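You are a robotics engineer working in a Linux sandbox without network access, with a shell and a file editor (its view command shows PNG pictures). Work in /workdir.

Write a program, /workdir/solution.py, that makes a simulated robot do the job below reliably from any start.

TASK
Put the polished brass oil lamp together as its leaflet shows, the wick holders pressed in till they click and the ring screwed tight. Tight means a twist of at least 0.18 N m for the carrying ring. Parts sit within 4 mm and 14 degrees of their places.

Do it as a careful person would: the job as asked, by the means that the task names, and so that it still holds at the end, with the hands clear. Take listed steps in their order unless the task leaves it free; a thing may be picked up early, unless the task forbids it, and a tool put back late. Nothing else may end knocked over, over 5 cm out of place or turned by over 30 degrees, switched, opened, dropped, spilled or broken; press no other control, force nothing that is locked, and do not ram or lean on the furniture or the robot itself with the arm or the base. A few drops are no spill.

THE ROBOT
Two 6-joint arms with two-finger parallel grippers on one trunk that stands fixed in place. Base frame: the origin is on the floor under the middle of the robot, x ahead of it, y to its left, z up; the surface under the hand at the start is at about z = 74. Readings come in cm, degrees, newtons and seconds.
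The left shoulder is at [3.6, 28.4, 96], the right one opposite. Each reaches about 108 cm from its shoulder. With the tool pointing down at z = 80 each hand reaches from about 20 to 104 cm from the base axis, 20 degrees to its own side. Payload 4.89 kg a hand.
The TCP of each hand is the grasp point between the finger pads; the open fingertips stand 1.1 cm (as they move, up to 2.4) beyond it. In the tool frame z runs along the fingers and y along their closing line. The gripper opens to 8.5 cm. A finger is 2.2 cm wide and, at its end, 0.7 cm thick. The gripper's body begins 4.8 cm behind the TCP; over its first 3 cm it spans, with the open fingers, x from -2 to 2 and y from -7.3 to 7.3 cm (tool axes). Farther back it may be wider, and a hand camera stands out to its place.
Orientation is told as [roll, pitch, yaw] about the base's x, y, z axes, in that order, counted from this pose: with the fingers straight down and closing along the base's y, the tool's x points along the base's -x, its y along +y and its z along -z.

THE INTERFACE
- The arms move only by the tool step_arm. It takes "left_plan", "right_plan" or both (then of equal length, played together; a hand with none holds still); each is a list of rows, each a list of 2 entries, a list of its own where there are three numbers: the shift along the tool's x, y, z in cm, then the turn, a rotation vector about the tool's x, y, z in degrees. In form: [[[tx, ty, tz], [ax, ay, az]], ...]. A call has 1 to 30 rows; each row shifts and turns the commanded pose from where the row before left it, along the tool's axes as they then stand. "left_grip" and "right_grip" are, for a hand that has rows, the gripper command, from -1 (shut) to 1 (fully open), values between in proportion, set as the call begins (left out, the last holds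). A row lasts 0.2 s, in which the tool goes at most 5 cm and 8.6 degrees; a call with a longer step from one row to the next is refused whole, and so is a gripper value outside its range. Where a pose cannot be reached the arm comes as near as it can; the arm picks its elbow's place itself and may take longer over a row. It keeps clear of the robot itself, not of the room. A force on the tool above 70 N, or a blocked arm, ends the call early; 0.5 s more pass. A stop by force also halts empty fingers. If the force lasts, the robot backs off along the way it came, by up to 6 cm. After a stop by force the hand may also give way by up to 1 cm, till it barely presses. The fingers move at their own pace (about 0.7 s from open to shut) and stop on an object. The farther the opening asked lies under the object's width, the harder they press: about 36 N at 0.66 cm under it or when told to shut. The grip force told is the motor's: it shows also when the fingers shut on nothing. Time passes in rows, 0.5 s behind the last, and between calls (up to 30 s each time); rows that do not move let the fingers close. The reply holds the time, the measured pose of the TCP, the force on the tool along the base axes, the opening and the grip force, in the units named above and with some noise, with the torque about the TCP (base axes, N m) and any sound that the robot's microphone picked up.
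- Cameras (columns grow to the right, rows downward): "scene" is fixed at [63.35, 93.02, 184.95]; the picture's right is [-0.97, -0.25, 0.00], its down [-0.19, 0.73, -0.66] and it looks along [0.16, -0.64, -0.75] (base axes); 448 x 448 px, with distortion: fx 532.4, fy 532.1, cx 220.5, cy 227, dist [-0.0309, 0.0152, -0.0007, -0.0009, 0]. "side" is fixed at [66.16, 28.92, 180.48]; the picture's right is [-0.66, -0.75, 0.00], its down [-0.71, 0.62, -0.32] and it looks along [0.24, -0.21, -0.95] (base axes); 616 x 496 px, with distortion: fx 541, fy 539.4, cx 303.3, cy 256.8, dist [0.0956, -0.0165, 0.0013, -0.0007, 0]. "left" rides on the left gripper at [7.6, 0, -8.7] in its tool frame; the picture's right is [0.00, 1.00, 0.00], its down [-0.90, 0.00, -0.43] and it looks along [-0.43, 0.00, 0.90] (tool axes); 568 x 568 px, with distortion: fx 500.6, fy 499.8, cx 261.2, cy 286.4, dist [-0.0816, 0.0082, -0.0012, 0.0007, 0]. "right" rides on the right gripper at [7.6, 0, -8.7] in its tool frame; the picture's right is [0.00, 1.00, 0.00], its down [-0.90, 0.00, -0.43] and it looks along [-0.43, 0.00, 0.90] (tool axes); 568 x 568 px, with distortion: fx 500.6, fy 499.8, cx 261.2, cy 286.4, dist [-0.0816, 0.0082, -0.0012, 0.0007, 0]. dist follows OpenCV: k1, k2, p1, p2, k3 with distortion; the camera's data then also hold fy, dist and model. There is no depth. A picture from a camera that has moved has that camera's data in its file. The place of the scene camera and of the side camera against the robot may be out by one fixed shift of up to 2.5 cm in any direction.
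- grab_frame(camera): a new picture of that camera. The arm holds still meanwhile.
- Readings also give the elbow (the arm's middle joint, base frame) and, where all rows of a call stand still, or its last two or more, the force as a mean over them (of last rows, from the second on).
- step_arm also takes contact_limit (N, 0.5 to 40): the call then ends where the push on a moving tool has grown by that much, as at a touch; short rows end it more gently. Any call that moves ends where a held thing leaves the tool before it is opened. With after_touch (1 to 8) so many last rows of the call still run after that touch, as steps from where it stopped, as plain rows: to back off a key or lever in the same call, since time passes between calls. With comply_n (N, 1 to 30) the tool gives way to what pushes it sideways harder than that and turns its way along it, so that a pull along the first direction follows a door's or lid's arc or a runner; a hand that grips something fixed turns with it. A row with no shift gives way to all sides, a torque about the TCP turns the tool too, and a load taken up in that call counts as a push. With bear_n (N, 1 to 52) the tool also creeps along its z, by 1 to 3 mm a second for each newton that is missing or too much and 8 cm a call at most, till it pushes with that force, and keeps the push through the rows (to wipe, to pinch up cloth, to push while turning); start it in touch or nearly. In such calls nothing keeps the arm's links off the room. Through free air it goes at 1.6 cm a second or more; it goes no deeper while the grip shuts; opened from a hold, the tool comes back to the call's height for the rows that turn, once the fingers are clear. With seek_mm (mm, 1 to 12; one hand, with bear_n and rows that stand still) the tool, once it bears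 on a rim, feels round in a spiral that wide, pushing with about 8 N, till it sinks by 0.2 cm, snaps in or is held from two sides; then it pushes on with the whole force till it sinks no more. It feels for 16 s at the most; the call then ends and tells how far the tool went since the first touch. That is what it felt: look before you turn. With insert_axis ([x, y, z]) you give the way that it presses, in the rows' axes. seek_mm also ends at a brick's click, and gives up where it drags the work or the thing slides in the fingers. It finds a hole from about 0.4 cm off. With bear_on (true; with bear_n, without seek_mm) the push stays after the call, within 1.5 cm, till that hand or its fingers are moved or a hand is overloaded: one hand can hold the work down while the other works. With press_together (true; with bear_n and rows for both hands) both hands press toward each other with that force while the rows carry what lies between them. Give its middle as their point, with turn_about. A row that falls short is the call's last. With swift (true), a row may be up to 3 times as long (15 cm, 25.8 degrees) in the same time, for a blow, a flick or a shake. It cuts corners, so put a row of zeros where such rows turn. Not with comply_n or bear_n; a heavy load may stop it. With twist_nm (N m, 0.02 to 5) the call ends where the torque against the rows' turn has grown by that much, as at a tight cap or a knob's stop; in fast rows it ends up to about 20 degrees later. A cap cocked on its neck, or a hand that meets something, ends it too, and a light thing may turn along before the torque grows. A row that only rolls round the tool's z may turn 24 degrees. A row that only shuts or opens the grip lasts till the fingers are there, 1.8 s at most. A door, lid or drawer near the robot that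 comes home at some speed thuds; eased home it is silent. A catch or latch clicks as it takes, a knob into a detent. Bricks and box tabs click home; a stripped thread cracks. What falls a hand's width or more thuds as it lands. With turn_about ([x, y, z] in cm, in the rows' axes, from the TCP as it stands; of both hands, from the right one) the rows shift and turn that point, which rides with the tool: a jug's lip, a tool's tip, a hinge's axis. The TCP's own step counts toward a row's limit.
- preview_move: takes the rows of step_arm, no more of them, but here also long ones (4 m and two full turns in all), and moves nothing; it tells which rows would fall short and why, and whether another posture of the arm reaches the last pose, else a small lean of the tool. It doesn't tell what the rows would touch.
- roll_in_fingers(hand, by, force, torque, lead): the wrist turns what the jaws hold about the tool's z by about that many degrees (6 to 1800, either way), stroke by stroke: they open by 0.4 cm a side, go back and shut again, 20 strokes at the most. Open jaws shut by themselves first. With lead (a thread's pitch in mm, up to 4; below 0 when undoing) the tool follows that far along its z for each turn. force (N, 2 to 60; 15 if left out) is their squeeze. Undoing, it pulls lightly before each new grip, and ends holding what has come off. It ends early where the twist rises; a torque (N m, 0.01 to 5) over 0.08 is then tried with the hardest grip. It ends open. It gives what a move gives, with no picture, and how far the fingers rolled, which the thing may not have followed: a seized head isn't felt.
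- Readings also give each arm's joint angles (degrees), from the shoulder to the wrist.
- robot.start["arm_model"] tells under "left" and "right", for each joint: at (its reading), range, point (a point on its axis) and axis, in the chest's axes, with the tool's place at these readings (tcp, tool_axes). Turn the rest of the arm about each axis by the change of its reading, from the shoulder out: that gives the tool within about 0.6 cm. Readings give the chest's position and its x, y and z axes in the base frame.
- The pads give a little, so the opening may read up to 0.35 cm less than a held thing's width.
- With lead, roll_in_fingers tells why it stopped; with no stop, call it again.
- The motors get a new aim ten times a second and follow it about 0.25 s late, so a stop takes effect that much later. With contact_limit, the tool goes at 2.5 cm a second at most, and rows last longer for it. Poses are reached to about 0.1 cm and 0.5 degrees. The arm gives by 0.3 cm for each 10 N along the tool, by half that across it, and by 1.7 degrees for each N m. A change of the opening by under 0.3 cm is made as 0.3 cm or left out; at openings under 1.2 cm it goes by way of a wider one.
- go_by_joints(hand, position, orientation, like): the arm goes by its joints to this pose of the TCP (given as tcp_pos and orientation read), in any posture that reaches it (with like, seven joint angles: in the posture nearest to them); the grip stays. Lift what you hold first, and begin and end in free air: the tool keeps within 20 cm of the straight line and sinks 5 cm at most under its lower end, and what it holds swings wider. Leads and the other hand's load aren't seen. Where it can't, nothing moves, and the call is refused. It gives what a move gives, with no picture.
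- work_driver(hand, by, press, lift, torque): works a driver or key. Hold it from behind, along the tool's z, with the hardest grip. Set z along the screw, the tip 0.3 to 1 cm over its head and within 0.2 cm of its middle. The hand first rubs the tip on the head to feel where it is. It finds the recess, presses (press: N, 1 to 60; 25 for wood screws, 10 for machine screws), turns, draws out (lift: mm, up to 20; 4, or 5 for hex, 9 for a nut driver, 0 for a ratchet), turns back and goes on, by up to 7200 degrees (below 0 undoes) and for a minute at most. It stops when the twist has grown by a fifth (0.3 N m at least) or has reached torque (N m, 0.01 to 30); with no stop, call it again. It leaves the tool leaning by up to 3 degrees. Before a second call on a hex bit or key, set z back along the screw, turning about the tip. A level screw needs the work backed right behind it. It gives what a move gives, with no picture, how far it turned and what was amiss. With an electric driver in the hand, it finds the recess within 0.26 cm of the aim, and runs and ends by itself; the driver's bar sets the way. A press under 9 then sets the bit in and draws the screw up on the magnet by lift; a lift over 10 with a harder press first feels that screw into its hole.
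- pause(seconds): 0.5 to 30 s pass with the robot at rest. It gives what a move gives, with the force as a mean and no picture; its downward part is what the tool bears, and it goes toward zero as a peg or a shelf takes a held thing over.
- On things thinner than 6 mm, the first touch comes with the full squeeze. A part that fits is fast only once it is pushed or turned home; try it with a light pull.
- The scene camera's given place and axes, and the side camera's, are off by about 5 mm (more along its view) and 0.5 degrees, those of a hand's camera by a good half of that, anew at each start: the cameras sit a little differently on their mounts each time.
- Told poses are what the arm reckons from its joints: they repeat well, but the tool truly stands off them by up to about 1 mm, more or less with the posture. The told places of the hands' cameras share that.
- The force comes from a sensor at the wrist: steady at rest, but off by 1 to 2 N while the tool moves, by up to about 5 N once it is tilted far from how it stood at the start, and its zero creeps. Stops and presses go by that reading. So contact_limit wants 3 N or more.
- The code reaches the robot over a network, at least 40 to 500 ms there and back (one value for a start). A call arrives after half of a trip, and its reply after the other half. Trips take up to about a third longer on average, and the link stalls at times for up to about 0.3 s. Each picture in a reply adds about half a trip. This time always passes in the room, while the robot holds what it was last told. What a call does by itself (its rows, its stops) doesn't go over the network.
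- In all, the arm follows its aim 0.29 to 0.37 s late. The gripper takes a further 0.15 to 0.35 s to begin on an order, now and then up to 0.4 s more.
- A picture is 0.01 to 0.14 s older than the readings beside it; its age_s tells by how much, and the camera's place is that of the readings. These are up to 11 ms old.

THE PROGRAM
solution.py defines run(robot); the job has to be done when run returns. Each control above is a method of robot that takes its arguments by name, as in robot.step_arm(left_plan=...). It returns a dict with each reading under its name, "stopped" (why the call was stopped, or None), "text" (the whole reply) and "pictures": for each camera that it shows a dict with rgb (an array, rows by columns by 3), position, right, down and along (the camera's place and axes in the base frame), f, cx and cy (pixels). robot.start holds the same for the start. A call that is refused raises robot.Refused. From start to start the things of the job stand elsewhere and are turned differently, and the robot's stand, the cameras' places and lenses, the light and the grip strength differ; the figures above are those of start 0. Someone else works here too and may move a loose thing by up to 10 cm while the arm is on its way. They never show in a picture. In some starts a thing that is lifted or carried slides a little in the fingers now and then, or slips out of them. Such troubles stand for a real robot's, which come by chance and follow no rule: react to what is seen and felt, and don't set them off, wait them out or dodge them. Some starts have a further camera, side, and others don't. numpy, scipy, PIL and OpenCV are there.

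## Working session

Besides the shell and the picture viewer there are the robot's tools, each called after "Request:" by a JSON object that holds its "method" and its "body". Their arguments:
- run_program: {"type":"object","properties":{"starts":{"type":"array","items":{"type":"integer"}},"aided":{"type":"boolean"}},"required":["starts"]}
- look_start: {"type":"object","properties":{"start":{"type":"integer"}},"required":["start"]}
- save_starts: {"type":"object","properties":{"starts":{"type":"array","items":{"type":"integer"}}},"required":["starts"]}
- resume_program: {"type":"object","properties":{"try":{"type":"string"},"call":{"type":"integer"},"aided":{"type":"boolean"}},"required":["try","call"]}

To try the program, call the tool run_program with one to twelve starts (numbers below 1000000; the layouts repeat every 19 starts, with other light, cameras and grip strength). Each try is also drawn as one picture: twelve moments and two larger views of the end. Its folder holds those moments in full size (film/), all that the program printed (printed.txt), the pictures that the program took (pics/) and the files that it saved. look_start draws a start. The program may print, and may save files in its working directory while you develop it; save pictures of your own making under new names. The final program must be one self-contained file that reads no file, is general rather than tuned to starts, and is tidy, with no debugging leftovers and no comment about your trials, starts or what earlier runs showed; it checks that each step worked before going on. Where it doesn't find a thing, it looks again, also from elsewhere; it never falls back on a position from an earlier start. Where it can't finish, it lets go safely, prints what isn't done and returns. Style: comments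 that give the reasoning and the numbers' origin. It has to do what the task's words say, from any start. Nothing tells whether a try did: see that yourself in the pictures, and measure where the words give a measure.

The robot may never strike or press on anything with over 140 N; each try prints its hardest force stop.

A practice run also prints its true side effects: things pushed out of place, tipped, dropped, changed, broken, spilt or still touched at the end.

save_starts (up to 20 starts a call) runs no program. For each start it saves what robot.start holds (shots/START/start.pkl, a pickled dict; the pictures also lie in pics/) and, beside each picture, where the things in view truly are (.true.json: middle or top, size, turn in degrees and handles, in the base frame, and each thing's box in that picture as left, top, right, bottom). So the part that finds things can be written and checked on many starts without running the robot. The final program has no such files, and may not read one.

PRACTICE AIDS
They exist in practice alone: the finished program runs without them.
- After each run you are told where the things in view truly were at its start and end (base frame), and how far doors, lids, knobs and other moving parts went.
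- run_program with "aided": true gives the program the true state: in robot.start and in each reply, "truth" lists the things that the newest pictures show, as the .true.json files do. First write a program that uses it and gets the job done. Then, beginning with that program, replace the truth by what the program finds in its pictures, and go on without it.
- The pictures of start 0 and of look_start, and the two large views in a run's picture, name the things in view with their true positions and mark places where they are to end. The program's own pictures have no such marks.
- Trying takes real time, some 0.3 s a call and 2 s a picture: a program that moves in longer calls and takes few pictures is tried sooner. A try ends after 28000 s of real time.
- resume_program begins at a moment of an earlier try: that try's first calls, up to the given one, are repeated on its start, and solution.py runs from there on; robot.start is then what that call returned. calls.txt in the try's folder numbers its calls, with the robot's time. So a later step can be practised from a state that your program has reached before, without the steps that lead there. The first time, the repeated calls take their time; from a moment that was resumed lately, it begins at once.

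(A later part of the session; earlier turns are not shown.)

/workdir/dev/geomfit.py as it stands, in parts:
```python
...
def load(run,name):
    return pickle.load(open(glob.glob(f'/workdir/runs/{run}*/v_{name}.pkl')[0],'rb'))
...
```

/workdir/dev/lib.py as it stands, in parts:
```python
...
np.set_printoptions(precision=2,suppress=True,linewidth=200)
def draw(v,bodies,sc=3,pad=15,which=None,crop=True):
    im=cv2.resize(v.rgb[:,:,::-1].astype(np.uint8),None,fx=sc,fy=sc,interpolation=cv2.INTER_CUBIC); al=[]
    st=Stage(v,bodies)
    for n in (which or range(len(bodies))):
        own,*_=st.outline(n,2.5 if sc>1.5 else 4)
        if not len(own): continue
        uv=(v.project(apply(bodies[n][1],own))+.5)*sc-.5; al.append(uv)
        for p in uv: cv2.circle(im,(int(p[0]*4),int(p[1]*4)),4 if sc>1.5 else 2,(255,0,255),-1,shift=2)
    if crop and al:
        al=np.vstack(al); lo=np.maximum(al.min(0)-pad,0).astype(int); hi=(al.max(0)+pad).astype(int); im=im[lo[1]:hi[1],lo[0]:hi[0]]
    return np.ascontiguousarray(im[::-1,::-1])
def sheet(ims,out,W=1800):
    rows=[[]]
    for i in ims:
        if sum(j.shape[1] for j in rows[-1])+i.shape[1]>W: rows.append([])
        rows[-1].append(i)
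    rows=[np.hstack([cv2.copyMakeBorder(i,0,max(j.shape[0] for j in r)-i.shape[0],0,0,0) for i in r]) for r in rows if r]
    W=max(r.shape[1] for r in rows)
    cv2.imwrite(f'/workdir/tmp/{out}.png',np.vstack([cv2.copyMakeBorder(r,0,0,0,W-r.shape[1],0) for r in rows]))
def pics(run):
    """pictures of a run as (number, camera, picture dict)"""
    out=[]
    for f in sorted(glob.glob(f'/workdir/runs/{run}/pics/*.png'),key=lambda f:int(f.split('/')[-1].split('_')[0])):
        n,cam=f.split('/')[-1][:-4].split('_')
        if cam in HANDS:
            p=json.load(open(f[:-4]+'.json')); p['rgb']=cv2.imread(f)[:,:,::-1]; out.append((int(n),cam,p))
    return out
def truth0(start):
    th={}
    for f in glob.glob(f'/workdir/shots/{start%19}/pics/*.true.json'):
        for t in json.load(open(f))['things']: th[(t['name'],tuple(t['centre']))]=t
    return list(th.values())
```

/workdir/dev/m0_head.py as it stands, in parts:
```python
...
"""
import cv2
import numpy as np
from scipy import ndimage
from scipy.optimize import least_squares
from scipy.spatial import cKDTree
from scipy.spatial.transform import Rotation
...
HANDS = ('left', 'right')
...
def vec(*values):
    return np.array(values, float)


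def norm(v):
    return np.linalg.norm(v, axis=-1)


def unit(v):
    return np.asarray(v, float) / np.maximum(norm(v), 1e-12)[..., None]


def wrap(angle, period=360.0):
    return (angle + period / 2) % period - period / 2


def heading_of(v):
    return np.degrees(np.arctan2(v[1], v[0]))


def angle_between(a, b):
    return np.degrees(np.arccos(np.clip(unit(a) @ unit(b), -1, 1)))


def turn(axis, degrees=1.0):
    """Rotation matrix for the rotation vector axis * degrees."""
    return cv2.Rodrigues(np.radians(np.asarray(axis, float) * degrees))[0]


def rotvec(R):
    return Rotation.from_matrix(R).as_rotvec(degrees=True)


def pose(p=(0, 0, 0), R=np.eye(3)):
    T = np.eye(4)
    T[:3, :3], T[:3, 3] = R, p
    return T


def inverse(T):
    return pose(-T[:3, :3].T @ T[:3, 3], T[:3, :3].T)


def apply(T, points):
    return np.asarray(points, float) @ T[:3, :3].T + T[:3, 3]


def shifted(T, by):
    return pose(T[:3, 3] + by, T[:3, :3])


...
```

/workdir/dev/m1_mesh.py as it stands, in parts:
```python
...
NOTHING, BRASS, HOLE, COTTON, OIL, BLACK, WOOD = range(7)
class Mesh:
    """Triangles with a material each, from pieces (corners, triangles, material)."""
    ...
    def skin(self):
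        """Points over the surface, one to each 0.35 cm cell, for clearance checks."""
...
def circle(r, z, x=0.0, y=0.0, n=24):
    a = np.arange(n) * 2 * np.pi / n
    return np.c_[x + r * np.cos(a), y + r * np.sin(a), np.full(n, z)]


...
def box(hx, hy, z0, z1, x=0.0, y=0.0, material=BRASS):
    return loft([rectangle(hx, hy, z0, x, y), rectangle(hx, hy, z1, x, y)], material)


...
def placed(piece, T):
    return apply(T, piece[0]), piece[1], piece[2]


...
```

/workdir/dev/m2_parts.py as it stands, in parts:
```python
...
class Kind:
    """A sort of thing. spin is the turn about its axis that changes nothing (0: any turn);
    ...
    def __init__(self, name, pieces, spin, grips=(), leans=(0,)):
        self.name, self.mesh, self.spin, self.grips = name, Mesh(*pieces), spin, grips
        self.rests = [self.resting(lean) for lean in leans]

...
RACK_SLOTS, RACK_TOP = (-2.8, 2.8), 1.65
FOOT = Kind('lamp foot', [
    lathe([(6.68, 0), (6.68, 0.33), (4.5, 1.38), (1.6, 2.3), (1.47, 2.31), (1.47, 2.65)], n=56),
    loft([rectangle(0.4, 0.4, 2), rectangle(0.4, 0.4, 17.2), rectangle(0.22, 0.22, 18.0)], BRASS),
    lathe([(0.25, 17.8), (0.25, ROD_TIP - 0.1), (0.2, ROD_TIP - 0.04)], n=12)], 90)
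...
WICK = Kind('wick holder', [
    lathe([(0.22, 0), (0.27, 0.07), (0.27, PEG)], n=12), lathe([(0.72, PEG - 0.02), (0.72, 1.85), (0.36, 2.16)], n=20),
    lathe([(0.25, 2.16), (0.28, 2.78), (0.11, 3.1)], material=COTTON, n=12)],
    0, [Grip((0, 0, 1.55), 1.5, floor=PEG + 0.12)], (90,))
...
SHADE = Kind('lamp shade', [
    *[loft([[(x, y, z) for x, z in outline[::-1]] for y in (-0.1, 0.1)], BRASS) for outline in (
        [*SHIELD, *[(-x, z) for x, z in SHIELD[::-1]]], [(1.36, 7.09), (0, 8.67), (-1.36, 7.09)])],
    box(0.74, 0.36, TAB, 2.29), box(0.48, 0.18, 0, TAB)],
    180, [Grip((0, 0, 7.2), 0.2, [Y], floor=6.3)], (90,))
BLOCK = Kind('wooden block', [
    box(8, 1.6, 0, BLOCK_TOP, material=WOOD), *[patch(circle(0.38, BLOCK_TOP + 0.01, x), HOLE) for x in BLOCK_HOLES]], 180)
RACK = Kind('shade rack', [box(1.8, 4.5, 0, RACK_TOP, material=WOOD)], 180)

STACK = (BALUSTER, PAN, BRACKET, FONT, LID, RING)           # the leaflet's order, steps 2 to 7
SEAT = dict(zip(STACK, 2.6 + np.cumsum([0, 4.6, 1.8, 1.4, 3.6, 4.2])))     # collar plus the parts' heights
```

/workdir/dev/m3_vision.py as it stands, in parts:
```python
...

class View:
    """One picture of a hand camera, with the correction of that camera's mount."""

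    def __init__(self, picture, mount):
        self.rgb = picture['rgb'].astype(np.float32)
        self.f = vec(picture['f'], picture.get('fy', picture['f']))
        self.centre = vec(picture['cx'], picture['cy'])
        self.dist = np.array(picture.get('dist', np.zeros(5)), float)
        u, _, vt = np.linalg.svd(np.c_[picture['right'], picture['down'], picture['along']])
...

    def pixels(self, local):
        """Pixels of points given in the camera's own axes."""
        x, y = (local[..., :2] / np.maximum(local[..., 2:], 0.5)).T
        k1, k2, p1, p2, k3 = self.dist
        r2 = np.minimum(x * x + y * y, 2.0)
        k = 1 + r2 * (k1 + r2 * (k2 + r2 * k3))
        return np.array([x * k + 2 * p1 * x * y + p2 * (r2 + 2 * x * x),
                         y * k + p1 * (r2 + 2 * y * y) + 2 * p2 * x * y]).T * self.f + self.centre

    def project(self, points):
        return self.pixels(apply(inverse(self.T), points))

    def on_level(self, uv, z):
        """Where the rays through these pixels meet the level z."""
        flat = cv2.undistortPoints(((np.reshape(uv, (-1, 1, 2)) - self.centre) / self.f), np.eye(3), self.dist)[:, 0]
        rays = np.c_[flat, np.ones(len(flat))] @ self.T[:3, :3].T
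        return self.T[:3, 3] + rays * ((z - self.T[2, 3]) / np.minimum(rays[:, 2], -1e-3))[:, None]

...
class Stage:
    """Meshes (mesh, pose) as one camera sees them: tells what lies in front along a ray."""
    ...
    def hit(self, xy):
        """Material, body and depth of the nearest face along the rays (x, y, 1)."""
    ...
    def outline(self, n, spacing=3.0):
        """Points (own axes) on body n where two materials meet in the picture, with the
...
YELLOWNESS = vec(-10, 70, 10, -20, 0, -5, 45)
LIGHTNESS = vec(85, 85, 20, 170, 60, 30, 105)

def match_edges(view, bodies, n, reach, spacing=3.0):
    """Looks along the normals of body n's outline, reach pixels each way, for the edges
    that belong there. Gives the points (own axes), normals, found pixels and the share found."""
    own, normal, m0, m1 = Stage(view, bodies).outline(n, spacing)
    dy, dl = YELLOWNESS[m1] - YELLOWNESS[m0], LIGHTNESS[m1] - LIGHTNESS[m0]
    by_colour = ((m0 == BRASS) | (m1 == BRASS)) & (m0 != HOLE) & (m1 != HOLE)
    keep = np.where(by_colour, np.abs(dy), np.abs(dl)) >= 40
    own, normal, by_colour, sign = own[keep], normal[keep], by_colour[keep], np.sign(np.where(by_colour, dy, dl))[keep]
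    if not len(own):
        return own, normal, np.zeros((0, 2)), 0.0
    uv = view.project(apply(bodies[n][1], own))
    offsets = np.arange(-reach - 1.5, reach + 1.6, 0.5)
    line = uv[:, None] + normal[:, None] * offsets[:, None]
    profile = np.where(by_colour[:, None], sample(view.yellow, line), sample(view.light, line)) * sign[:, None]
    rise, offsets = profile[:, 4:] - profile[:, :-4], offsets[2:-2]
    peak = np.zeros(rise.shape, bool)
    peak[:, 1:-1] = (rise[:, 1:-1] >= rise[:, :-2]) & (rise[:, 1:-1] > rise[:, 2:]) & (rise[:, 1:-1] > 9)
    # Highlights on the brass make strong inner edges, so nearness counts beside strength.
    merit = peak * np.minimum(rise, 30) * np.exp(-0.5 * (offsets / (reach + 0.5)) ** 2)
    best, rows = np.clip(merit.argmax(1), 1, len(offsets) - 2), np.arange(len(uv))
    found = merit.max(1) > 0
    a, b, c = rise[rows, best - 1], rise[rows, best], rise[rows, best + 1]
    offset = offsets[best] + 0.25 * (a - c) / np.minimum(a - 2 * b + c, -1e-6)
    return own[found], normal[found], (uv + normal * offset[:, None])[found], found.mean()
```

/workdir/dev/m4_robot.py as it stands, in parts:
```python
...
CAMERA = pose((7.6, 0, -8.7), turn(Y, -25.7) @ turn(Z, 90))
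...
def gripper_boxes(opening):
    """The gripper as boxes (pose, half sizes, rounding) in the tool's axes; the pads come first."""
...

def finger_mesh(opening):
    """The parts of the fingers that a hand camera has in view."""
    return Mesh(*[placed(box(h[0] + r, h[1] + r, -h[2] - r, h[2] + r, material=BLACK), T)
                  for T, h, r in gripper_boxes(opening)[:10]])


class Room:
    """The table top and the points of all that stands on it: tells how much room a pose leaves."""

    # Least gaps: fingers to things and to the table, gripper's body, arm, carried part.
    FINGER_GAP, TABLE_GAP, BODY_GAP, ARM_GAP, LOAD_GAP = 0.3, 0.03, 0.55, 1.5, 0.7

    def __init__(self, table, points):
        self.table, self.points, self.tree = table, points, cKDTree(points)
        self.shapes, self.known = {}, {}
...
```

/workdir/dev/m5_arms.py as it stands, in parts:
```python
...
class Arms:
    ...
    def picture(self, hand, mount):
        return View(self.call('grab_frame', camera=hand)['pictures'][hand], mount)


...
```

```bash
cd /workdir/dev; python3 - <<'E'
s=open('m3_vision.py').read()
a=s.index('class View:'); b=s.index('    def pixels(self, local)')
s=s[:a]+'''class Thing:
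    """A part and its pose: in the base frame, or in the tool's axes while a hand holds it.
    Without a kind it is the small correction of a camera's pose."""

    def __init__(self, kind=None, T=np.eye(4)):
        self.kind, self.T, self.hand = kind, T, None

    def at(self, tools):
        return tools[self.hand] @ self.T if self.hand else self.T

    @property
    def middle(self):
        return apply(self.T, self.kind.mesh.middle)


class View:
    """One picture of a hand camera, with the hands' poses and openings at that moment."""

    def __init__(self, picture, hand, mount, tools, openings):
        self.f = vec(picture['f'], picture.get('fy', picture['f']))
        self.centre = vec(picture['cx'], picture['cy'])
        self.dist = np.array(picture.get('dist', np.zeros(5)), float)
        u, _, vt = np.linalg.svd(np.c_[picture['right'], picture['down'], picture['along']])
        self.told = pose(picture['position'], u @ vt)
        # The mount's error holds for all pictures of this camera, the arm's for this one only.
        self.hand, self.mount, self.error, self.tools = hand, mount, Thing(), tools
        self.grippers = [(gripper_mesh(round(openings[h], 1), h == hand), tools[h]) for h in HANDS]
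        self.size = vec(*picture['rgb'].shape[1::-1])
        r, g, b = np.moveaxis(cv2.GaussianBlur(picture['rgb'].astype(np.float32), (0, 0), 0.7), 2, 0)
        # Both channels are linear in the colours, so a blurred edge keeps its place.
        self.yellow = (r + g) / 2 - 1.2 * b
        self.light = (r + 2 * g + b) / 4
        # Yellow over light reads about 0.8 on brass, 0.4 on wood, below 0 on the table and on paper.
        self.warm = self.yellow > 0.2 * self.light + 2

    @property
    def T(self):
        return self.told @ self.mount.T @ self.error.T

'''+s[b:]
s=s.replace('''    def on_level(self, uv, z):
        """Where the rays through these pixels meet the level z."""
        flat = cv2.undistortPoints(((np.reshape(uv, (-1, 1, 2)) - self.centre) / self.f), np.eye(3), self.dist)[:, 0]
        rays = np.c_[flat, np.ones(len(flat))] @ self.T[:3, :3].T
        return''','''    def rays(self, uv):
        """The rays (x, y, 1) through these pixels, in the camera's own axes."""
        flat = cv2.undistortPoints(((np.reshape(uv, (-1, 1, 2)) - self.centre) / self.f), np.eye(3), self.dist)[:, 0]
        return np.c_[flat, np.ones(len(flat))]

    def on_level(self, uv, z):
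        """Where the rays through these pixels meet the level z."""
        rays = self.rays(uv) @ self.T[:3, :3].T
        return''')
s=s.replace('''axis=-1)


def sample(''','''axis=-1)

    def stage(self, thing, others=()):
        """The thing as body 0, with whatever may hide it or lie behind it; None if it is out of view."""
        bodies = [(t.kind.mesh, t.at(self.tools)) for t in [thing] + [t for t in others if t is not thing]]
        bodies += self.grippers
        middles = apply(inverse(self.T), [apply(T, mesh.middle) for mesh, T in bodies])
        spread = np.degrees(np.arcsin(np.minimum(vec(*[mesh.radius for mesh, _ in bodies]) / norm(middles), 1)))
        if angle_between(middles[0], Z) > spread[0] + 40:
            return None
        near = angle_between(middles, middles[0]) < spread + spread[0] + 2
        return Stage(self, [body for body, keep in zip(bodies, near) if keep])


def sample(''')
a=s.index('def match_edges(')
s=s[:a]+'''def match_edges(stage, reach):
    """Looks along the normals of body 0's outline, reach pixels each way, for the edges that
    belong there. Gives the points (own axes), the normals, the pixels found and which were found."""
    view = stage.view
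    own, normal, m0, m1 = stage.outline(0)
    dy, dl = YELLOWNESS[m1] - YELLOWNESS[m0], LIGHTNESS[m1] - LIGHTNESS[m0]
    by_colour = np.isin(m0, (BRASS, WOOD)) | np.isin(m1, (BRASS, WOOD))
    by_colour &= (m0 != HOLE) & (m1 != HOLE)
    step = np.where(by_colour, dy, dl)
    own, normal, by_colour, step = (a[np.abs(step) >= 40] for a in (own, normal, by_colour, step))
    uv = view.project(apply(stage.bodies[0][1], own))
    offsets = np.arange(-reach - 1.5, reach + 1.6, 0.5)
    line = uv[:, None] + normal[:, None] * offsets[:, None]
    profile = np.where(by_colour[:, None], sample(view.yellow, line), sample(view.light, line))
    rise, offsets = (profile[:, 4:] - profile[:, :-4]) * np.sign(step)[:, None], offsets[2:-2]
    peak = np.zeros(rise.shape, bool)
    peak[:, 1:-1] = (rise[:, 1:-1] >= rise[:, :-2]) & (rise[:, 1:-1] > rise[:, 2:]) & (rise[:, 1:-1] > 8)
    # Highlights on the brass make strong inner edges, so nearness counts beside strength.
    merit = peak * np.minimum(rise, 30) * np.exp(-0.5 * (offsets / (reach + 0.5)) ** 2)
    best, rows = np.clip(merit.argmax(1), 1, len(offsets) - 2), np.arange(len(uv))
    a, b, c = rise[rows, best - 1], rise[rows, best], rise[rows, best + 1]
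    offset = offsets[best] + np.clip(0.25 * (a - c) / np.minimum(a - 2 * b + c, -1e-6), -0.5, 0.5)
    return own, normal, uv + normal * offset[:, None], merit.max(1) > 0


def support(views, thing, others):
    """The share of the thing's visible outline that lies on an edge, and how many points it has."""
    found = [np.zeros(0, bool)]
    for view in views:
        stage = view.stage(thing, others)
        if stage:
            # 0.07 cm is what the models may be off by.
            away = norm(apply(stage.bodies[0][1], thing.kind.mesh.middle) - view.T[:3, 3])
            found.append(match_edges(stage, max(1.5, round(0.14 * view.f[0] / away) / 2))[3])
    found = np.concatenate(found)
    return found.sum() / max(len(found), 1), len(found)


class Play:
    """How far some things may be off together: spreads along (cm) and about (degrees) a frame's axes."""

    def __init__(self, things, frame, shift, swing):
        self.things, self.frame, self.used = things, frame, np.zeros(6)
        self.spread = np.r_[np.broadcast_to(shift, 3), np.radians(np.broadcast_to(swing, 3))]

    def slopes(self, frame, points, gradient):
        gradient = gradient @ frame[:3, :3]
        return np.c_[gradient, np.cross(apply(inverse(frame), points), gradient)] * self.spread

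    def move(self, by):
        self.used += by
        by = by * self.spread
        moved = self.frame @ pose(by[:3], turn(np.degrees(by[3:])))
        for thing in self.things:
            thing.T = moved @ inverse(self.frame) @ thing.T
        self.frame = moved


def sliding(things, shift, swing):
    """The play of things that stay on their level and keep their lean."""
    return Play(things, pose(things[0].middle), (shift, shift, 0), (0, 0, swing))


def wobble(view, shift=0.05):
    """The play of one picture's camera: the arm truly stands up to 0.1 cm off its told pose."""
    return Play([view.error], np.eye(4), shift, shift / 2)


def fit(views, others, plays, reaches):
    """Moves things and cameras within their plays until the outlines lie on the pictures' edges.
    Each round looks so many pixels far for the edges."""
    things = list(dict.fromkeys(t for play in plays for t in play.things if t.kind))
    for reach in reaches:
        slopes, misses = [np.zeros((0, 6 * len(plays)))], [np.zeros(0)]
        for view in views:
            for thing in things:
                stage = view.stage(thing, others)
                if not stage:
                    continue
                own, normal, uv, found = match_edges(stage, reach)
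                if found.sum() < max(6, 0.3 * len(found)):
                    continue
                own, normal, uv = own[found], normal[found], uv[found]
                points = apply(stage.bodies[0][1], own)
                local = apply(inverse(view.T), points)
                gradient = np.c_[normal, -(normal * local[:, :2]).sum(1) / local[:, 2]] * view.f[0] / local[:, 2:]
                gradient = gradient @ view.T[:3, :3].T
                rows = np.zeros((len(own), len(plays), 6))
                for n, play in enumerate(plays):
                    if thing in play.things:
                        frame = view.tools[thing.hand] @ play.frame if thing.hand else play.frame
                        rows[:, n] = play.slopes(frame, points, gradient)
                    elif view.mount in play.things or view.error in play.things:
                        rows[:, n] = -play.slopes(view.T, points, gradient)
                slopes.append(rows.reshape(len(own), -1))
                misses.append(((view.pixels(local) - uv) * normal).sum(1))
        slopes, misses = np.vstack(slopes), np.concatenate(misses)
        used = np.concatenate([play.used for play in plays])
        step = np.zeros(len(used))
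        for _ in range(6):
            # Stray edges count little. Neighbouring points err alike, hence the low weight of each.
            weight = 0.2 / (1 + ((misses + slopes @ step) / (reach / 3)) ** 2)
            step = np.linalg.solve(slopes.T @ (slopes * weight[:, None]) + np.eye(len(used)),
                                   -slopes.T @ (weight * misses) - used)
        for play, by in zip(plays, step.reshape(-1, 6)):
            play.move(by)


'''
open('m3_vision.py','w').write(s)
s=open('m4_robot.py').read()
a=s.index('def finger_mesh('); b=s.index('class Room:')
s=s[:a]+'''@functools.lru_cache(None)
def gripper_mesh(opening, fingers_only):
    """The gripper as something that hides things; its own camera has only the fingers in view."""
    return Mesh(*[placed(box(h[0] + r, h[1] + r, -h[2] - r, h[2] + r, material=BLACK), T)
                  for T, h, r in gripper_boxes(opening)[:10 if fingers_only else None]])


'''+s[b:]
open('m4_robot.py','w').write(s)
s=open('m0_head.py').read()
s=s.replace('import cv2\n','import functools\n\nimport cv2\n').replace('from scipy.optimize import least_squares\n','')
open('m0_head.py','w').write(s)
s=open('m2_parts.py').read()
s=s.replace('''self.name, self.mesh, self.spin, self.grips = name, Mesh(*pieces), spin, grips
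''','''self.name, self.pieces, self.mesh, self.spin, self.grips = name, pieces, Mesh(*pieces), spin, grips
''')
s=s.replace('''RACK_TOP, material=WOOD)], 180)
''','''RACK_TOP, material=WOOD)], 180)
IN_RACK = [pose((0, y, 0.3)) for y in RACK_SLOTS]
FULL_RACK = Kind('rack with the shades', RACK.pieces + [placed(p, T) for T in IN_RACK for p in SHADE.pieces], 180)
''')
open('m2_parts.py','w').write(s)
E
git init -q /workdir/dev 2>/dev/null; mv m5_arms.py m6_arms.py
cat > m5_find.py <<'E'
# ------------------------------------------------------------------ finding things

def hidden_by(view, things):
    """The pixels that these things and the grippers cover, with a rim for their errors."""
    stage = Stage(view, [(t.kind.mesh, t.at(view.tools)) for t in things] + view.grippers)
    corners = view.pixels(np.c_[stage.flat.reshape(-1, 2), np.ones(3 * len(stage.flat))])
    cover = np.zeros(view.warm.shape, np.uint8)
    for triangle in np.clip(corners, -3000, 3000).round().astype(np.int32).reshape(-1, 3, 2):
        cv2.fillConvexPoly(cover, triangle, 1)
    return cv2.dilate(cover, np.ones((11, 11), np.uint8)) > 0


class Blob:
    """A warm patch of a picture that no known thing explains."""

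    def __init__(self, view, mask, free, table):
        self.view, self.mask, self.free = view, mask, free
        rows, columns = np.nonzero(mask)
        uv = np.c_[columns, rows]
        self.middle = uv.mean(0)
        self.place = view.on_level(self.middle, table + 1)[0]
        rim = (cv2.dilate(mask.astype(np.uint8), np.ones((9, 9), np.uint8)) > 0) & ~mask
        self.whole = free[rim].mean()
        # Drawings on the leaflet are framed in white, floor tiles by other tiles.
        self.on_table = np.mean(((view.light < 1.45 * np.median(view.light)) & ~view.warm)[rim]) > 0.7
        self.brass = np.median(view.yellow[mask] / view.light[mask]) > 0.42
        steps = np.linspace(-1, 1, 40) * (1.25 * np.abs(uv - self.middle).max() + 4)
        self.grid = self.middle + np.stack(np.meshgrid(steps, steps), -1).reshape(-1, 2)
        self.rays = view.rays(self.grid)[:, :2]

    def read(self, image, shift=0):
        uv = np.round(self.grid + shift).astype(int)
        inside = self.view.inside(uv, 0)
        return image[uv[:, 1] * inside, uv[:, 0] * inside] & inside

    def overlap(self, kind, T, slide=True):
        """How well the kind's silhouette covers the blob (1 at best), slid onto it; and the slid pose."""
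        material = Stage(self.view, [(kind.mesh, T)]).hit(self.rays)[0]
        cover = (material != NOTHING) & (material != COTTON)
        seen = cover & self.read(self.free)
        if not seen.any():
            return 0.0, T
        shift = slide * (self.middle - self.grid[seen].mean(0))
        mask, free = self.read(self.mask, shift), self.read(self.free, shift)
        score = (cover & mask).sum() / max((cover & free | mask).sum(), 1) * min(1, 0.3 + free[cover].mean())
        if (material == COTTON).any():
            white = sample(self.view.light, self.grid + shift) > 1.2 * np.median(self.view.light[::8, ::8])
            score *= 0.8 + 0.2 * (white & ~mask)[material == COTTON].mean()
        a, b = self.view.on_level([self.middle - shift, self.middle], T[2, 3] + 1)
        return score, shifted(T, b - a)

    def guesses(self, kind, table):
        """The best pose, with its overlap, for each way in which the kind can rest."""
        for rest in kind.rests:
            upright = abs(rest[2, 2]) > 0.999
            x, y, _ = self.view.on_level(self.middle, table + min(apply(rest, kind.mesh.middle)[2], 2))[0]
            tried = []
            for heading in np.arange(0, max(kind.spin, 1) if upright else 360, min(20, 45 / kind.mesh.radius)):
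                tried.append(self.overlap(kind, pose((x, y, table), turn(Z, heading)) @ rest))
            score, T = max(tried, key=lambda pair: pair[0])
            yield self.overlap(kind, T)


def blobs_of(view, things, table):
    free = ~hidden_by(view, things)
    free[:3], free[-3:], free[:, :3], free[:, -3:] = False, False, False, False
    count, labels, stats, _ = cv2.connectedComponentsWithStats((view.warm & free).astype(np.uint8))
    blobs = [Blob(view, labels == n, free, table) for n in range(1, count) if stats[n, cv2.CC_STAT_AREA] >= 80]
    return [blob for blob in blobs if blob.on_table and blob.whole > 0.7 and norm(blob.place - view.T[:3, 3]) < 70]


def looks_warm(view, thing, others):
    """The share of the thing's visible brass or wood that is warm in the picture, and the count of samples."""
    stage = view.stage(thing, others)
    if not stage:
        return 0.0, 0
    local = apply(inverse(view.T) @ stage.bodies[0][1], thing.kind.mesh.skin[::1 + len(thing.kind.mesh.skin) // 200])
    local = local[view.inside(view.pixels(local)) & (local[:, 2] > 1)]
    material, owner, _ = stage.hit(local[:, :2] / local[:, 2:])
    uv = view.pixels(local[(owner == 0) & np.isin(material, (BRASS, WOOD))])
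    near_warm = cv2.dilate(view.warm.astype(np.uint8), np.ones((9, 9), np.uint8))
    return sample(near_warm, uv).sum() / max(len(uv), 1), len(uv)


def identify(blob, kinds, views, things, table):
    """The thing of one of these kinds that explains the blob and suits the other views, or None."""
    view = blob.view
    area = blob.mask.sum() * (norm(blob.place - view.T[:3, 3]) / view.f[0]) ** 2
    guesses = [(score, Thing(kind, T)) for kind in kinds if 0.02 < area / len(kind.mesh.skin) < 0.14
               and (blob.brass or kind in (BLOCK, FULL_RACK)) for score, T in blob.guesses(kind, table)]
    best = (0.68, None)
    for score, thing in sorted(guesses, key=lambda pair: -pair[0])[:3]:
        if score > 0.45:
            fit([view], things, [sliding([thing], 1, 10)], (8, 5, 3, 2))
            share = support([view], thing, things)[0]
            best = max(best, ((blob.overlap(thing.kind, thing.T, False)[0] + share) / 2, thing), key=lambda p: p[0])
    if best[1]:
        best[1].score = best[0]
        shares = [share for share, count in (looks_warm(v, best[1], things) for v in views) if count >= 15]
        if shares and np.median(shares) > 0.6:
            return best[1]
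    return None


def detect(views, things, wanted, table):
    """Finds as many as it can of the wanted kinds (a list, with repeats) among the unexplained blobs."""
    found, wanted = [], list(wanted)
    # Blobs that lie whole in a picture are the surest; cut ones are tried after them.
    for least in (0.97, 0.7):
        for view in views:
            for blob in sorted(blobs_of(view, things + found, table), key=lambda b: -b.mask.sum()) if wanted else ():
                if blob.whole >= least and not any(norm(t.middle - blob.place) < 1.5 for t in found):
                    thing = identify(blob, dict.fromkeys(wanted), views, things + found, table)
                    if thing:
                        found.append(thing)
                        wanted.remove(thing.kind)
    return found


E
python3 - <<'E'
s=open('/workdir/dev/lib.py').read()
a=s.index('def draw('); b=s.index('def sheet(')
s=s[:a]+'''def mkview(p,hand,mount=None,opening=8.5,tools=None,openings=None):
    u, _, vt = np.linalg.svd(np.c_[p['right'], p['down'], p['along']])
    if tools is None:
        tools={h:pose((0,0,300)) for h in HANDS}; tools[hand]=pose(p['position'],u@vt)@inverse(CAMERA)
    v=View(p,hand,mount or Thing(),tools,openings or {h:opening for h in HANDS}); v.rgb=p['rgb']; return v
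def draw(v,things,sc=3,pad=15,which=None,crop=True):
    im=cv2.resize(v.rgb[:,:,::-1].astype(np.uint8),None,fx=sc,fy=sc,interpolation=cv2.INTER_CUBIC); al=[]
    for t in (which or things):
        st=v.stage(t,things)
        if not st: continue
        own,*_=st.outline(0,2.5 if sc>1.5 else 4)
        if not len(own): continue
        uv=(v.project(apply(st.bodies[0][1],own))+.5)*sc-.5; al.append(uv)
        for p in uv: cv2.circle(im,(int(p[0]*4),int(p[1]*4)),4 if sc>1.5 else 2,(255,0,255),-1,shift=2)
    if crop and al:
        al=np.vstack(al); lo=np.maximum(al.min(0)-pad,0).astype(int); hi=(al.max(0)+pad).astype(int); im=im[lo[1]:hi[1],lo[0]:hi[0]]
    return np.ascontiguousarray(im[::-1,::-1])
'''+s[b:]
open('/workdir/dev/lib.py','w').write(s)
E
cat > t_detect.py <<'E'
exec(open('/workdir/dev/lib.py').read())
print({k.name:len(k.mesh.skin) for k in (FOOT,*STACK,WICK,SHADE,BLOCK,FULL_RACK)})
for s in map(int,sys.argv[1:]):
    mounts={h:Thing() for h in HANDS}
    views=[mkview(p,c,mounts[c]) for n,c,p in pics(f'007_start{s}')[2:]]
    t0=_time.time()
    wanted=[FOOT,*STACK,*[WICK]*4,BLOCK,FULL_RACK]
    things=detect(views,[],wanted,74)
    print('start',s,len(things),'of',len(wanted),round(_time.time()-t0,1),'s')
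    tr=truth0(s)
    for t in things:
        c=[x for x in tr if x['name']==t.kind.name]
        d=min([norm(t.middle[:2]-x['centre'][:2]) for x in c],default=-1)
        print('  ',t.kind.name,t.middle,round(t.score,2),'err',round(d,2),'lean',round(angle_between(t.T[:3,2],Z)))
E
python3 t_detect.py 0 3
```

```text
{'lamp foot': 3183, 'baluster': 577, 'drip pan': 1642, 'shade bracket': 608, 'oil font': 1689, 'font lid': 689, 'carrying ring': 320, 'wick holder': 103, 'lamp shade': 524, 'wooden block': 1228, 'rack with the shades': 1865}
start 0 13 of 13 4.8 s
   lamp foot [86.25  4.69 83.48] 0.9 err 0.4 lean 0
   wick holder [75.79 19.11 74.72] 0.92 err 0.13 lean 90
   wick holder [74.83  1.27 74.72] 0.93 err 0.27 lean 90
   drip pan [87.48 26.66 74.91] 0.98 err 0.3 lean 0
   font lid [77.68 40.1  76.11] 0.91 err 0.21 lean 0
   shade bracket [88.32 45.06 74.7 ] 0.94 err 0.18 lean 0
   baluster [75.76  7.93 76.31] 0.91 err 0.18 lean 0
   wick holder [87.91 -6.28 74.72] 0.92 err 0.28 lean 90
   wooden block [ 72.92 -19.32  74.75] 0.9 err -1 lean 0
   oil font [ 92.1  -17.9   75.81] 0.91 err 0.32 lean 0
   rack with the shades [ 89.87 -32.32  78.48] 0.95 err -1 lean 0
   wick holder [ 79.02 -34.57  74.72] 0.9 err 0.38 lean 90
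   carrying ring [ 78.01 -24.51  74.9 ] 0.91 err 0.31 lean 104
start 3 13 of 13 3.8 s
   lamp foot [81.43 10.   83.48] 0.99 err 0.43 lean 0
   font lid [69.11 11.05 76.11] 0.95 err 0.32 lean 0
   carrying ring [61.17 21.16 74.9 ] 0.93 err 0.18 lean 104
   wick holder [71.92 -4.4  74.72] 0.92 err 0.32 lean 90
   drip pan [92.39 32.13 74.91] 0.98 err 0.39 lean 0
   shade bracket [62.47 42.31 74.7 ] 0.94 err 0.29 lean 0
   baluster [75.22 33.65 76.31] 0.98 err 0.32 lean 0
   wick holder [ 81.2  -16.11  74.72] 0.89 err 0.83 lean 90
   wick holder [75.21 -7.32 74.72] 0.94 err 0.23 lean 90
   wooden block [ 68.18 -13.85  74.75] 1.0 err -1 lean 0
   oil font [ 90.79 -13.58  75.81] 0.95 err 0.41 lean 0
   rack with the shades [ 85.22 -27.    78.48] 0.97 err -1 lean 0
   wick holder [ 64.71 -24.89  74.72] 0.92 err 0.23 lean 90
```

```bash
cd /workdir/dev; cat > t_detect.py <<'E'
exec(open('/workdir/dev/lib.py').read())
for s in map(int,sys.argv[1:]):
    mounts={h:Thing() for h in HANDS}
    views=[mkview(p,c,mounts[c]) for n,c,p in pics(f'007_start{s}')[2:]]
    t0=_time.time()
    wanted=[FOOT,*STACK,*[WICK]*4,BLOCK,FULL_RACK]
    things=detect(views,[],wanted,74)
    t1=_time.time()
    large=[t for t in things if t.kind.mesh.radius>4]; small=[t for t in things if t not in large]
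    plays=[Play([mounts[h]],np.eye(4),0.3,0.3) for h in HANDS]+[wobble(v) for v in views]
    level=Play(things,np.eye(4),(0,0,0.2),0)
    pl=[sliding([t],1,10) for t in large]
    fit(views,things,plays+pl,(14,9,5))
    ps=[sliding([t],1,10) for t in small]
    fit(views,things,ps,(8,5,3))
    fit(views,things,plays+pl+ps+[level],(3,2,2))
    print('start',s,len(things),'of',len(wanted),round(t1-t0,1),round(_time.time()-t1,1),'s', [np.r_[mounts[h].T[:3,3],rotvec(mounts[h].T[:3,:3])] for h in HANDS],'level',things[0].T[2,3].round(2))
    tr=truth0(s); o=[]
    for t in things:
        c=[x for x in tr if x['name']==t.kind.name]
        if c:
            x=min(c,key=lambda x:norm(t.middle[:2]-x['centre'][:2])); d=t.middle[:2]-x['centre'][:2]
            yaw=wrap(heading_of(t.T[:3,2] if t.kind is WICK else t.T[:3,0])-x['yaw'],360 if t.kind is WICK else t.kind.spin or .001)
            o.append(f"{t.kind.name[-4:]} {d[0]:.2f},{d[1]:.2f},{yaw:.0f}|{support(views,t,things)[0]:.2f}")
        else: o.append(f"{t.kind.name[:4]} {t.middle[0]:.2f},{t.middle[1]:.2f},{wrap(heading_of(t.T[:3,0]),90):.1f}")
    print('   ','  '.join(o)); print('    wob',np.std([v.error.T[:3,3] for v in views],0),np.abs([v.error.T[:3,3] for v in views]).max().round(2))
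    pickle.dump(([(t.kind.name,t.T) for t in things],{h:mounts[h].T for h in HANDS}),open(f'/workdir/tmp/det{s}.pkl','wb'))
E
(python3 t_detect.py 0 1 2 3 4 5 > /tmp/o1 2>&1 &  python3 t_detect.py 6 7 8 9 10 11 > /tmp/o2 2>&1; wait); cat /tmp/o1 /tmp/o2
```

```text
start 0 13 of 13 5.0 5.9 s [array([ 0.12,  0.14,  0.03,  0.14, -0.02, -0.09]), array([ 0.29,  0.16, -0.33,  0.03, -0.09,  0.02])] level 74.07
    foot 0.15,-0.09,-1|0.99  lder 0.05,0.01,0|0.98  lder 0.13,-0.09,-1|0.96   pan 0.08,-0.08,-0|1.00   lid 0.12,0.02,-0|0.92  cket 0.13,0.01,-0|0.97  ster 0.05,-0.04,-0|0.98  lder 0.10,-0.09,0|0.97  wood 73.07,-19.12,-0.0  font 0.15,-0.09,-0|0.95  rack 90.09,-32.15,0.1  lder 0.06,-0.15,-0|0.99  ring 0.01,-0.16,0|0.99
    wob [0.03 0.05 0.02] 0.13
start 1 13 of 13 5.5 6.4 s [array([ 0.47,  0.23,  0.31,  0.12,  0.3 , -0.09]), array([-0.51, -0.19, -0.21, -0.1 ,  0.35,  0.22])] level 74.03
     pan 0.08,0.05,-0|1.00  font 0.01,0.02,-0|0.95   lid -0.00,0.04,0|0.90  ster 0.03,0.02,-0|0.97  lder 0.30,-0.58,2|0.42  cket 0.10,0.03,-0|0.96  foot 0.08,-0.03,0|0.98  lder 0.08,-0.07,0|0.97  ring 0.07,-0.03,0|0.98  wood 67.99,-19.09,-0.0  lder -0.04,-0.06,1|0.97  lder 0.09,-0.10,0|0.96  rack 85.02,-32.14,0.0
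    wob [0.03 0.02 0.02] 0.07
start 2 13 of 13 3.4 5.4 s [array([ 0.23, -0.13, -0.58, -0.26,  0.15, -0.05]), array([ 0.11,  0.27, -0.24,  0.18, -0.01,  0.02])] level 74.0
    foot 0.07,0.00,4|0.99  ster 0.04,0.06,0|0.99  ring 0.06,0.05,1|0.95  lder 0.04,0.06,0|0.93  lder 0.05,0.08,1|0.95  lder 0.03,0.07,0|0.96   pan 0.04,0.05,-0|1.00   lid 0.07,0.07,0|0.93  cket 0.04,0.11,-0|0.92  font 0.05,-0.01,0|0.94  wood 68.00,-9.03,-0.1  rack 85.02,-22.06,0.0  lder 0.00,0.04,0|0.98
    wob [0.02 0.03 0.02] 0.07
start 3 13 of 13 4.5 6.7 s [array([-0.17, -0.23, -0.06, -0.01,  0.23,  0.05]), array([-0.03, -0.18,  0.07, -0.04, -0.24, -0.23])] level 74.05
    foot 0.05,0.00,-0|0.99   lid -0.01,0.05,-0|0.92  ring -0.09,0.04,0|0.99  lder -0.01,0.04,0|0.97   pan 0.05,0.06,-0|1.00  cket -0.01,0.10,-0|0.89  ster 0.00,0.06,0|0.97  lder 0.06,-0.00,-0|0.97  lder -0.00,-0.02,0|0.96  wood 67.98,-14.06,-0.0  font 0.05,-0.05,-0|0.96  rack 85.00,-27.09,-0.0  lder 0.02,-0.07,1|0.95
    wob [0.03 0.02 0.02] 0.05
start 4 13 of 13 4.9 5.6 s [array([ 0.03, -0.  , -0.49,  0.03, -0.32,  0.3 ]), array([-0.28, -0.14, -0.36,  0.03,  0.36,  0.06])] level 73.97
    foot 0.00,-0.09,5|0.99  ring 0.03,-0.18,0|0.98  lder -0.04,-0.03,0|0.93  lder -0.02,-0.15,1|0.92   pan 0.02,0.01,0|1.00  ster -0.10,-0.01,-0|0.97   lid -0.08,0.03,-0|0.82  cket 0.01,0.02,-0|0.92  wood 67.95,-9.15,-0.0  font 0.03,-0.08,-0|0.94  lder -0.05,-0.11,0|0.94  lder -0.01,-0.14,-0|0.96  rack 85.00,-22.18,0.0
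    wob [0.02 0.03 0.03] 0.08
start 5 13 of 13 4.5 6.2 s [array([-0.  , -0.02, -0.09, -0.08,  0.06, -0.19]), array([-0.12,  0.11, -0.53,  0.04,  0.08,  0.14])] level 74.01
    foot 0.01,0.04,-1|0.99   lid 0.01,0.02,-0|0.93  ster -0.03,0.05,0|0.98  ring 0.04,-0.10,-1|0.98   pan -0.03,0.07,-0|1.00  cket -0.05,0.09,0|0.91  font 0.01,0.02,0|0.95  lder -0.12,0.03,-0|0.97  wood 67.95,-14.03,-0.0  rack 84.99,-27.04,0.0  lder -0.02,-0.02,-0|0.98  lder 0.01,-0.03,-0|0.98  lder 0.03,-0.12,-0|0.96
    wob [0.02 0.02 0.02] 0.05
start 6 13 of 13 3.9 5.7 s [array([-0.07,  0.13,  0.34,  0.07,  0.12, -0.11]), array([ 0.16,  0.01, -0.48, -0.39,  0.02, -0.1 ])] level 73.99
    foot -0.01,0.02,-0|0.99  ster 0.01,0.06,0|0.96  lder -0.09,0.06,0|0.96  lder -0.02,0.02,-0|0.99   pan -0.05,0.04,-0|1.00  cket -0.05,0.06,-0|0.98   lid 0.05,0.08,-0|0.87  ring -0.03,-0.11,-0|0.97  lder -0.02,0.04,0|0.97  wood 67.92,-19.04,0.0  lder -0.05,-0.07,0|0.99  font -0.02,-0.02,-0|0.93  rack 84.94,-32.05,0.1
    wob [0.03 0.03 0.03] 0.09
start 7 13 of 13 3.1 4.2 s [array([ 0.22, -0.04, -0.2 , -0.23,  0.2 , -0.33]), array([ 0.14, -0.09, -0.79, -0.28,  0.03,  0.03])] level 73.97
    foot -0.03,-0.03,-2|0.99  lder -0.11,0.05,-1|0.97  lder -0.08,-0.05,-0|0.98  lder -0.12,0.01,-0|0.98   pan -0.03,0.01,-0|1.00  cket -0.06,0.00,-0|0.88   lid -0.08,0.09,-0|0.95  ster -0.03,-0.02,0|0.99  wood 67.90,-14.10,-0.0  font -0.02,-0.02,0|0.95  rack 84.94,-27.13,0.1  ring -0.20,-0.06,1|0.98  lder -0.10,-0.05,-0|0.96
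    wob [0.03 0.03 0.03] 0.07
start 8 13 of 13 3.9 7.6 s [array([ 0.2 , -0.18, -0.1 ,  0.2 , -0.02, -0.21]), array([-0.15,  0.23, -0.52,  0.2 , -0.13, -0.1 ])] level 74.08
    foot 0.04,0.02,-1|0.99  ster 0.01,0.03,0|0.98  lder 0.02,0.01,-0|0.96   pan -0.02,0.06,-0|1.00   lid -0.02,0.10,-0|0.96  cket 0.04,0.05,0|0.92  lder 0.07,0.00,0|0.96  font 0.05,0.03,0|0.95  wood 67.97,-14.04,-0.0  rack 85.00,-27.06,0.1  ring 0.00,0.03,2|0.96  lder 0.03,0.03,0|0.95  lder 0.01,-0.10,-1|0.95
    wob [0.02 0.02 0.02] 0.06
start 9 13 of 13 4.6 5.0 s [array([ 0.02, -0.28,  0.1 ,  0.08,  0.21,  0.19]), array([-0.09, -0.18, -0.15, -0.05,  0.23,  0.08])] level 74.12
    foot 0.07,0.03,-1|0.98   lid 0.04,0.04,-0|0.87  ster -0.03,0.08,0|0.97  ring 0.00,-0.00,0|0.95  lder -0.03,-0.05,-1|0.96  lder 0.06,0.02,0|0.97   pan 0.02,0.06,0|0.99  cket 0.01,0.07,0|0.91  wood 67.99,-19.04,0.0  font 0.01,-0.03,0|0.94  lder 0.03,-0.04,1|0.98  rack 85.03,-32.07,0.1  lder 0.02,-0.06,0|0.98
    wob [0.03 0.03 0.02] 0.06
start 10 13 of 13 5.2 5.9 s [array([-0.02, -0.08, -0.18,  0.12,  0.01,  0.06]), array([-0.1 , -0.27, -0.53,  0.02, -0.01, -0.02])] level 74.02
    foot 0.06,-0.02,5|0.99  ster -0.04,-0.04,0|0.92  ring 0.00,-0.08,1|0.96  lder -0.04,0.01,-0|0.94  lder 0.12,0.04,0|0.98   pan 0.02,0.03,0|1.00   lid 0.03,0.03,0|0.89  cket 0.04,0.02,-0|0.91  wood 73.01,-9.07,-0.0  font 0.08,-0.04,-0|0.94  rack 90.04,-22.09,0.1  lder 0.03,-0.07,0|0.96  lder 0.03,-0.11,0|0.95
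    wob [0.03 0.03 0.02] 0.06
start 11 13 of 13 6.0 6.7 s [array([-0.13, -0.24, -0.08, -0.1 , -0.1 ,  0.08]), array([ 0.04, -0.15, -0.61, -0.  ,  0.08,  0.08])] level 74.04
    foot 0.09,-0.03,1|0.99   pan 0.05,0.05,0|1.00  ster -0.01,0.01,0|0.93  ring -0.01,0.01,1|0.96  lder 0.00,-0.01,0|0.97   lid -0.02,0.04,0|0.87  cket 0.08,0.05,0|0.92  lder 0.16,-0.12,0|0.90  wood 73.02,-19.09,-0.0  font 0.01,-0.07,0|0.94  lder 0.01,-0.10,0|0.99  lder 0.01,-0.10,0|0.96  rack 90.07,-32.12,0.2
    wob [0.03 0.02 0.03] 0.08
```

```bash
cd /workdir/dev; cat >> m5_find.py <<'E'
def find_leaflet(views, table):
    """Points over the leaflet, which leans back from a straight edge on the table (none if unseen).
    Cast onto the table, its paper lies behind that edge from wherever it is seen."""
    width, height, slope = 45, 28, 52
    cast = [np.zeros((0, 2))]
    for view in views:
        paper = (view.light > 1.5 * np.median(view.light)) & ~view.warm & ~hidden_by(view, [])
        count, labels, stats, _ = cv2.connectedComponentsWithStats(paper.astype(np.uint8))
        rows, columns = np.nonzero(np.isin(labels, 1 + np.flatnonzero(stats[1:, cv2.CC_STAT_AREA] > 2000))[::3, ::3])
        if len(rows):
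            points = view.on_level(3.0 * np.c_[columns, rows], table)
            cast.append(points[norm(points - view.T[:3, 3]) < 70, :2])
    cast = np.vstack(cast)
    if len(cast) < 200:
        return np.zeros((0, 3))

    def edge(heading):
        points = cast @ turn(Z, heading)[:2, :2]
        front = np.partition(points[:, 0], 20)[20]
        return points[points[:, 0] < front + 0.8], front, heading

    points, front, heading = max((edge(heading) for heading in range(-70, 71)), key=lambda e: len(e[0]))
    # An end that wasn't seen may lie on either side.
    low, high = points[:, 1].min(), points[:, 1].max()
    along, up = np.meshgrid(np.arange(min(low, high - width), max(high, low + width) + 1, 1.0), np.arange(0, height, 0.8))
    return np.c_[front + up.ravel() / np.tan(np.radians(slope)), along.ravel(), table + up.ravel()] @ turn(Z, heading).T


E
cat > /tmp/v.py <<'E'
exec(open('/workdir/dev/lib.py').read())
ims=[]
for s in range(12):
    th,mt=pickle.load(open(f'/workdir/tmp/det{s}.pkl','rb'))
    views=[mkview(p,c,Thing(None,mt[c])) for n,c,p in pics(f'007_start{s}')[2:]]
    L=find_leaflet(views,74); b=L[L[:,2]<74.1]; print(s,b[0],b[-1],len(b))
    for i in (6,16):
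        v=views[i]; im=v.rgb[:,:,::-1].copy()
        for p in v.project(L[::3]): cv2.circle(im,(int(p[0]),int(p[1])),1,(255,0,255),-1)
        ims.append(cv2.resize(im[::-1,::-1],(310,310),interpolation=cv2.INTER_AREA))
sheet(ims,'a',1900)
E
python3 /tmp/v.py
```

```text
0 [104.22  -5.24  74.  ] [114.2   41.71  74.  ] 49
1 [97.33 -7.93 74.  ] [108.7   37.68  74.  ] 48
2 [105.95 -19.08  74.  ] [101.77  28.74  74.  ] 49
3 [102.4  -13.77  74.  ] [110.06  34.63  74.  ] 50
4 [101.51  -3.02  74.  ] [105.61  43.8   74.  ] 48
5 [100.33  -9.23  74.  ] [107.15  39.3   74.  ] 50
6 [102.59 -29.43  74.  ] [96.74 18.21 74.  ] 49
7 [ 97.99 -13.49  74.  ] [102.17  34.32  74.  ] 49
8 [101.86 -12.77  74.  ] [104.37  35.17  74.  ] 49
9 [ 94.48 -30.01  74.  ] [93.66 16.99 74.  ] 48
10 [105.44 -15.47  74.  ] [105.44  32.53  74.  ] 49
11 [111.17 -24.55  74.  ] [108.65  23.39  74.  ] 49
```

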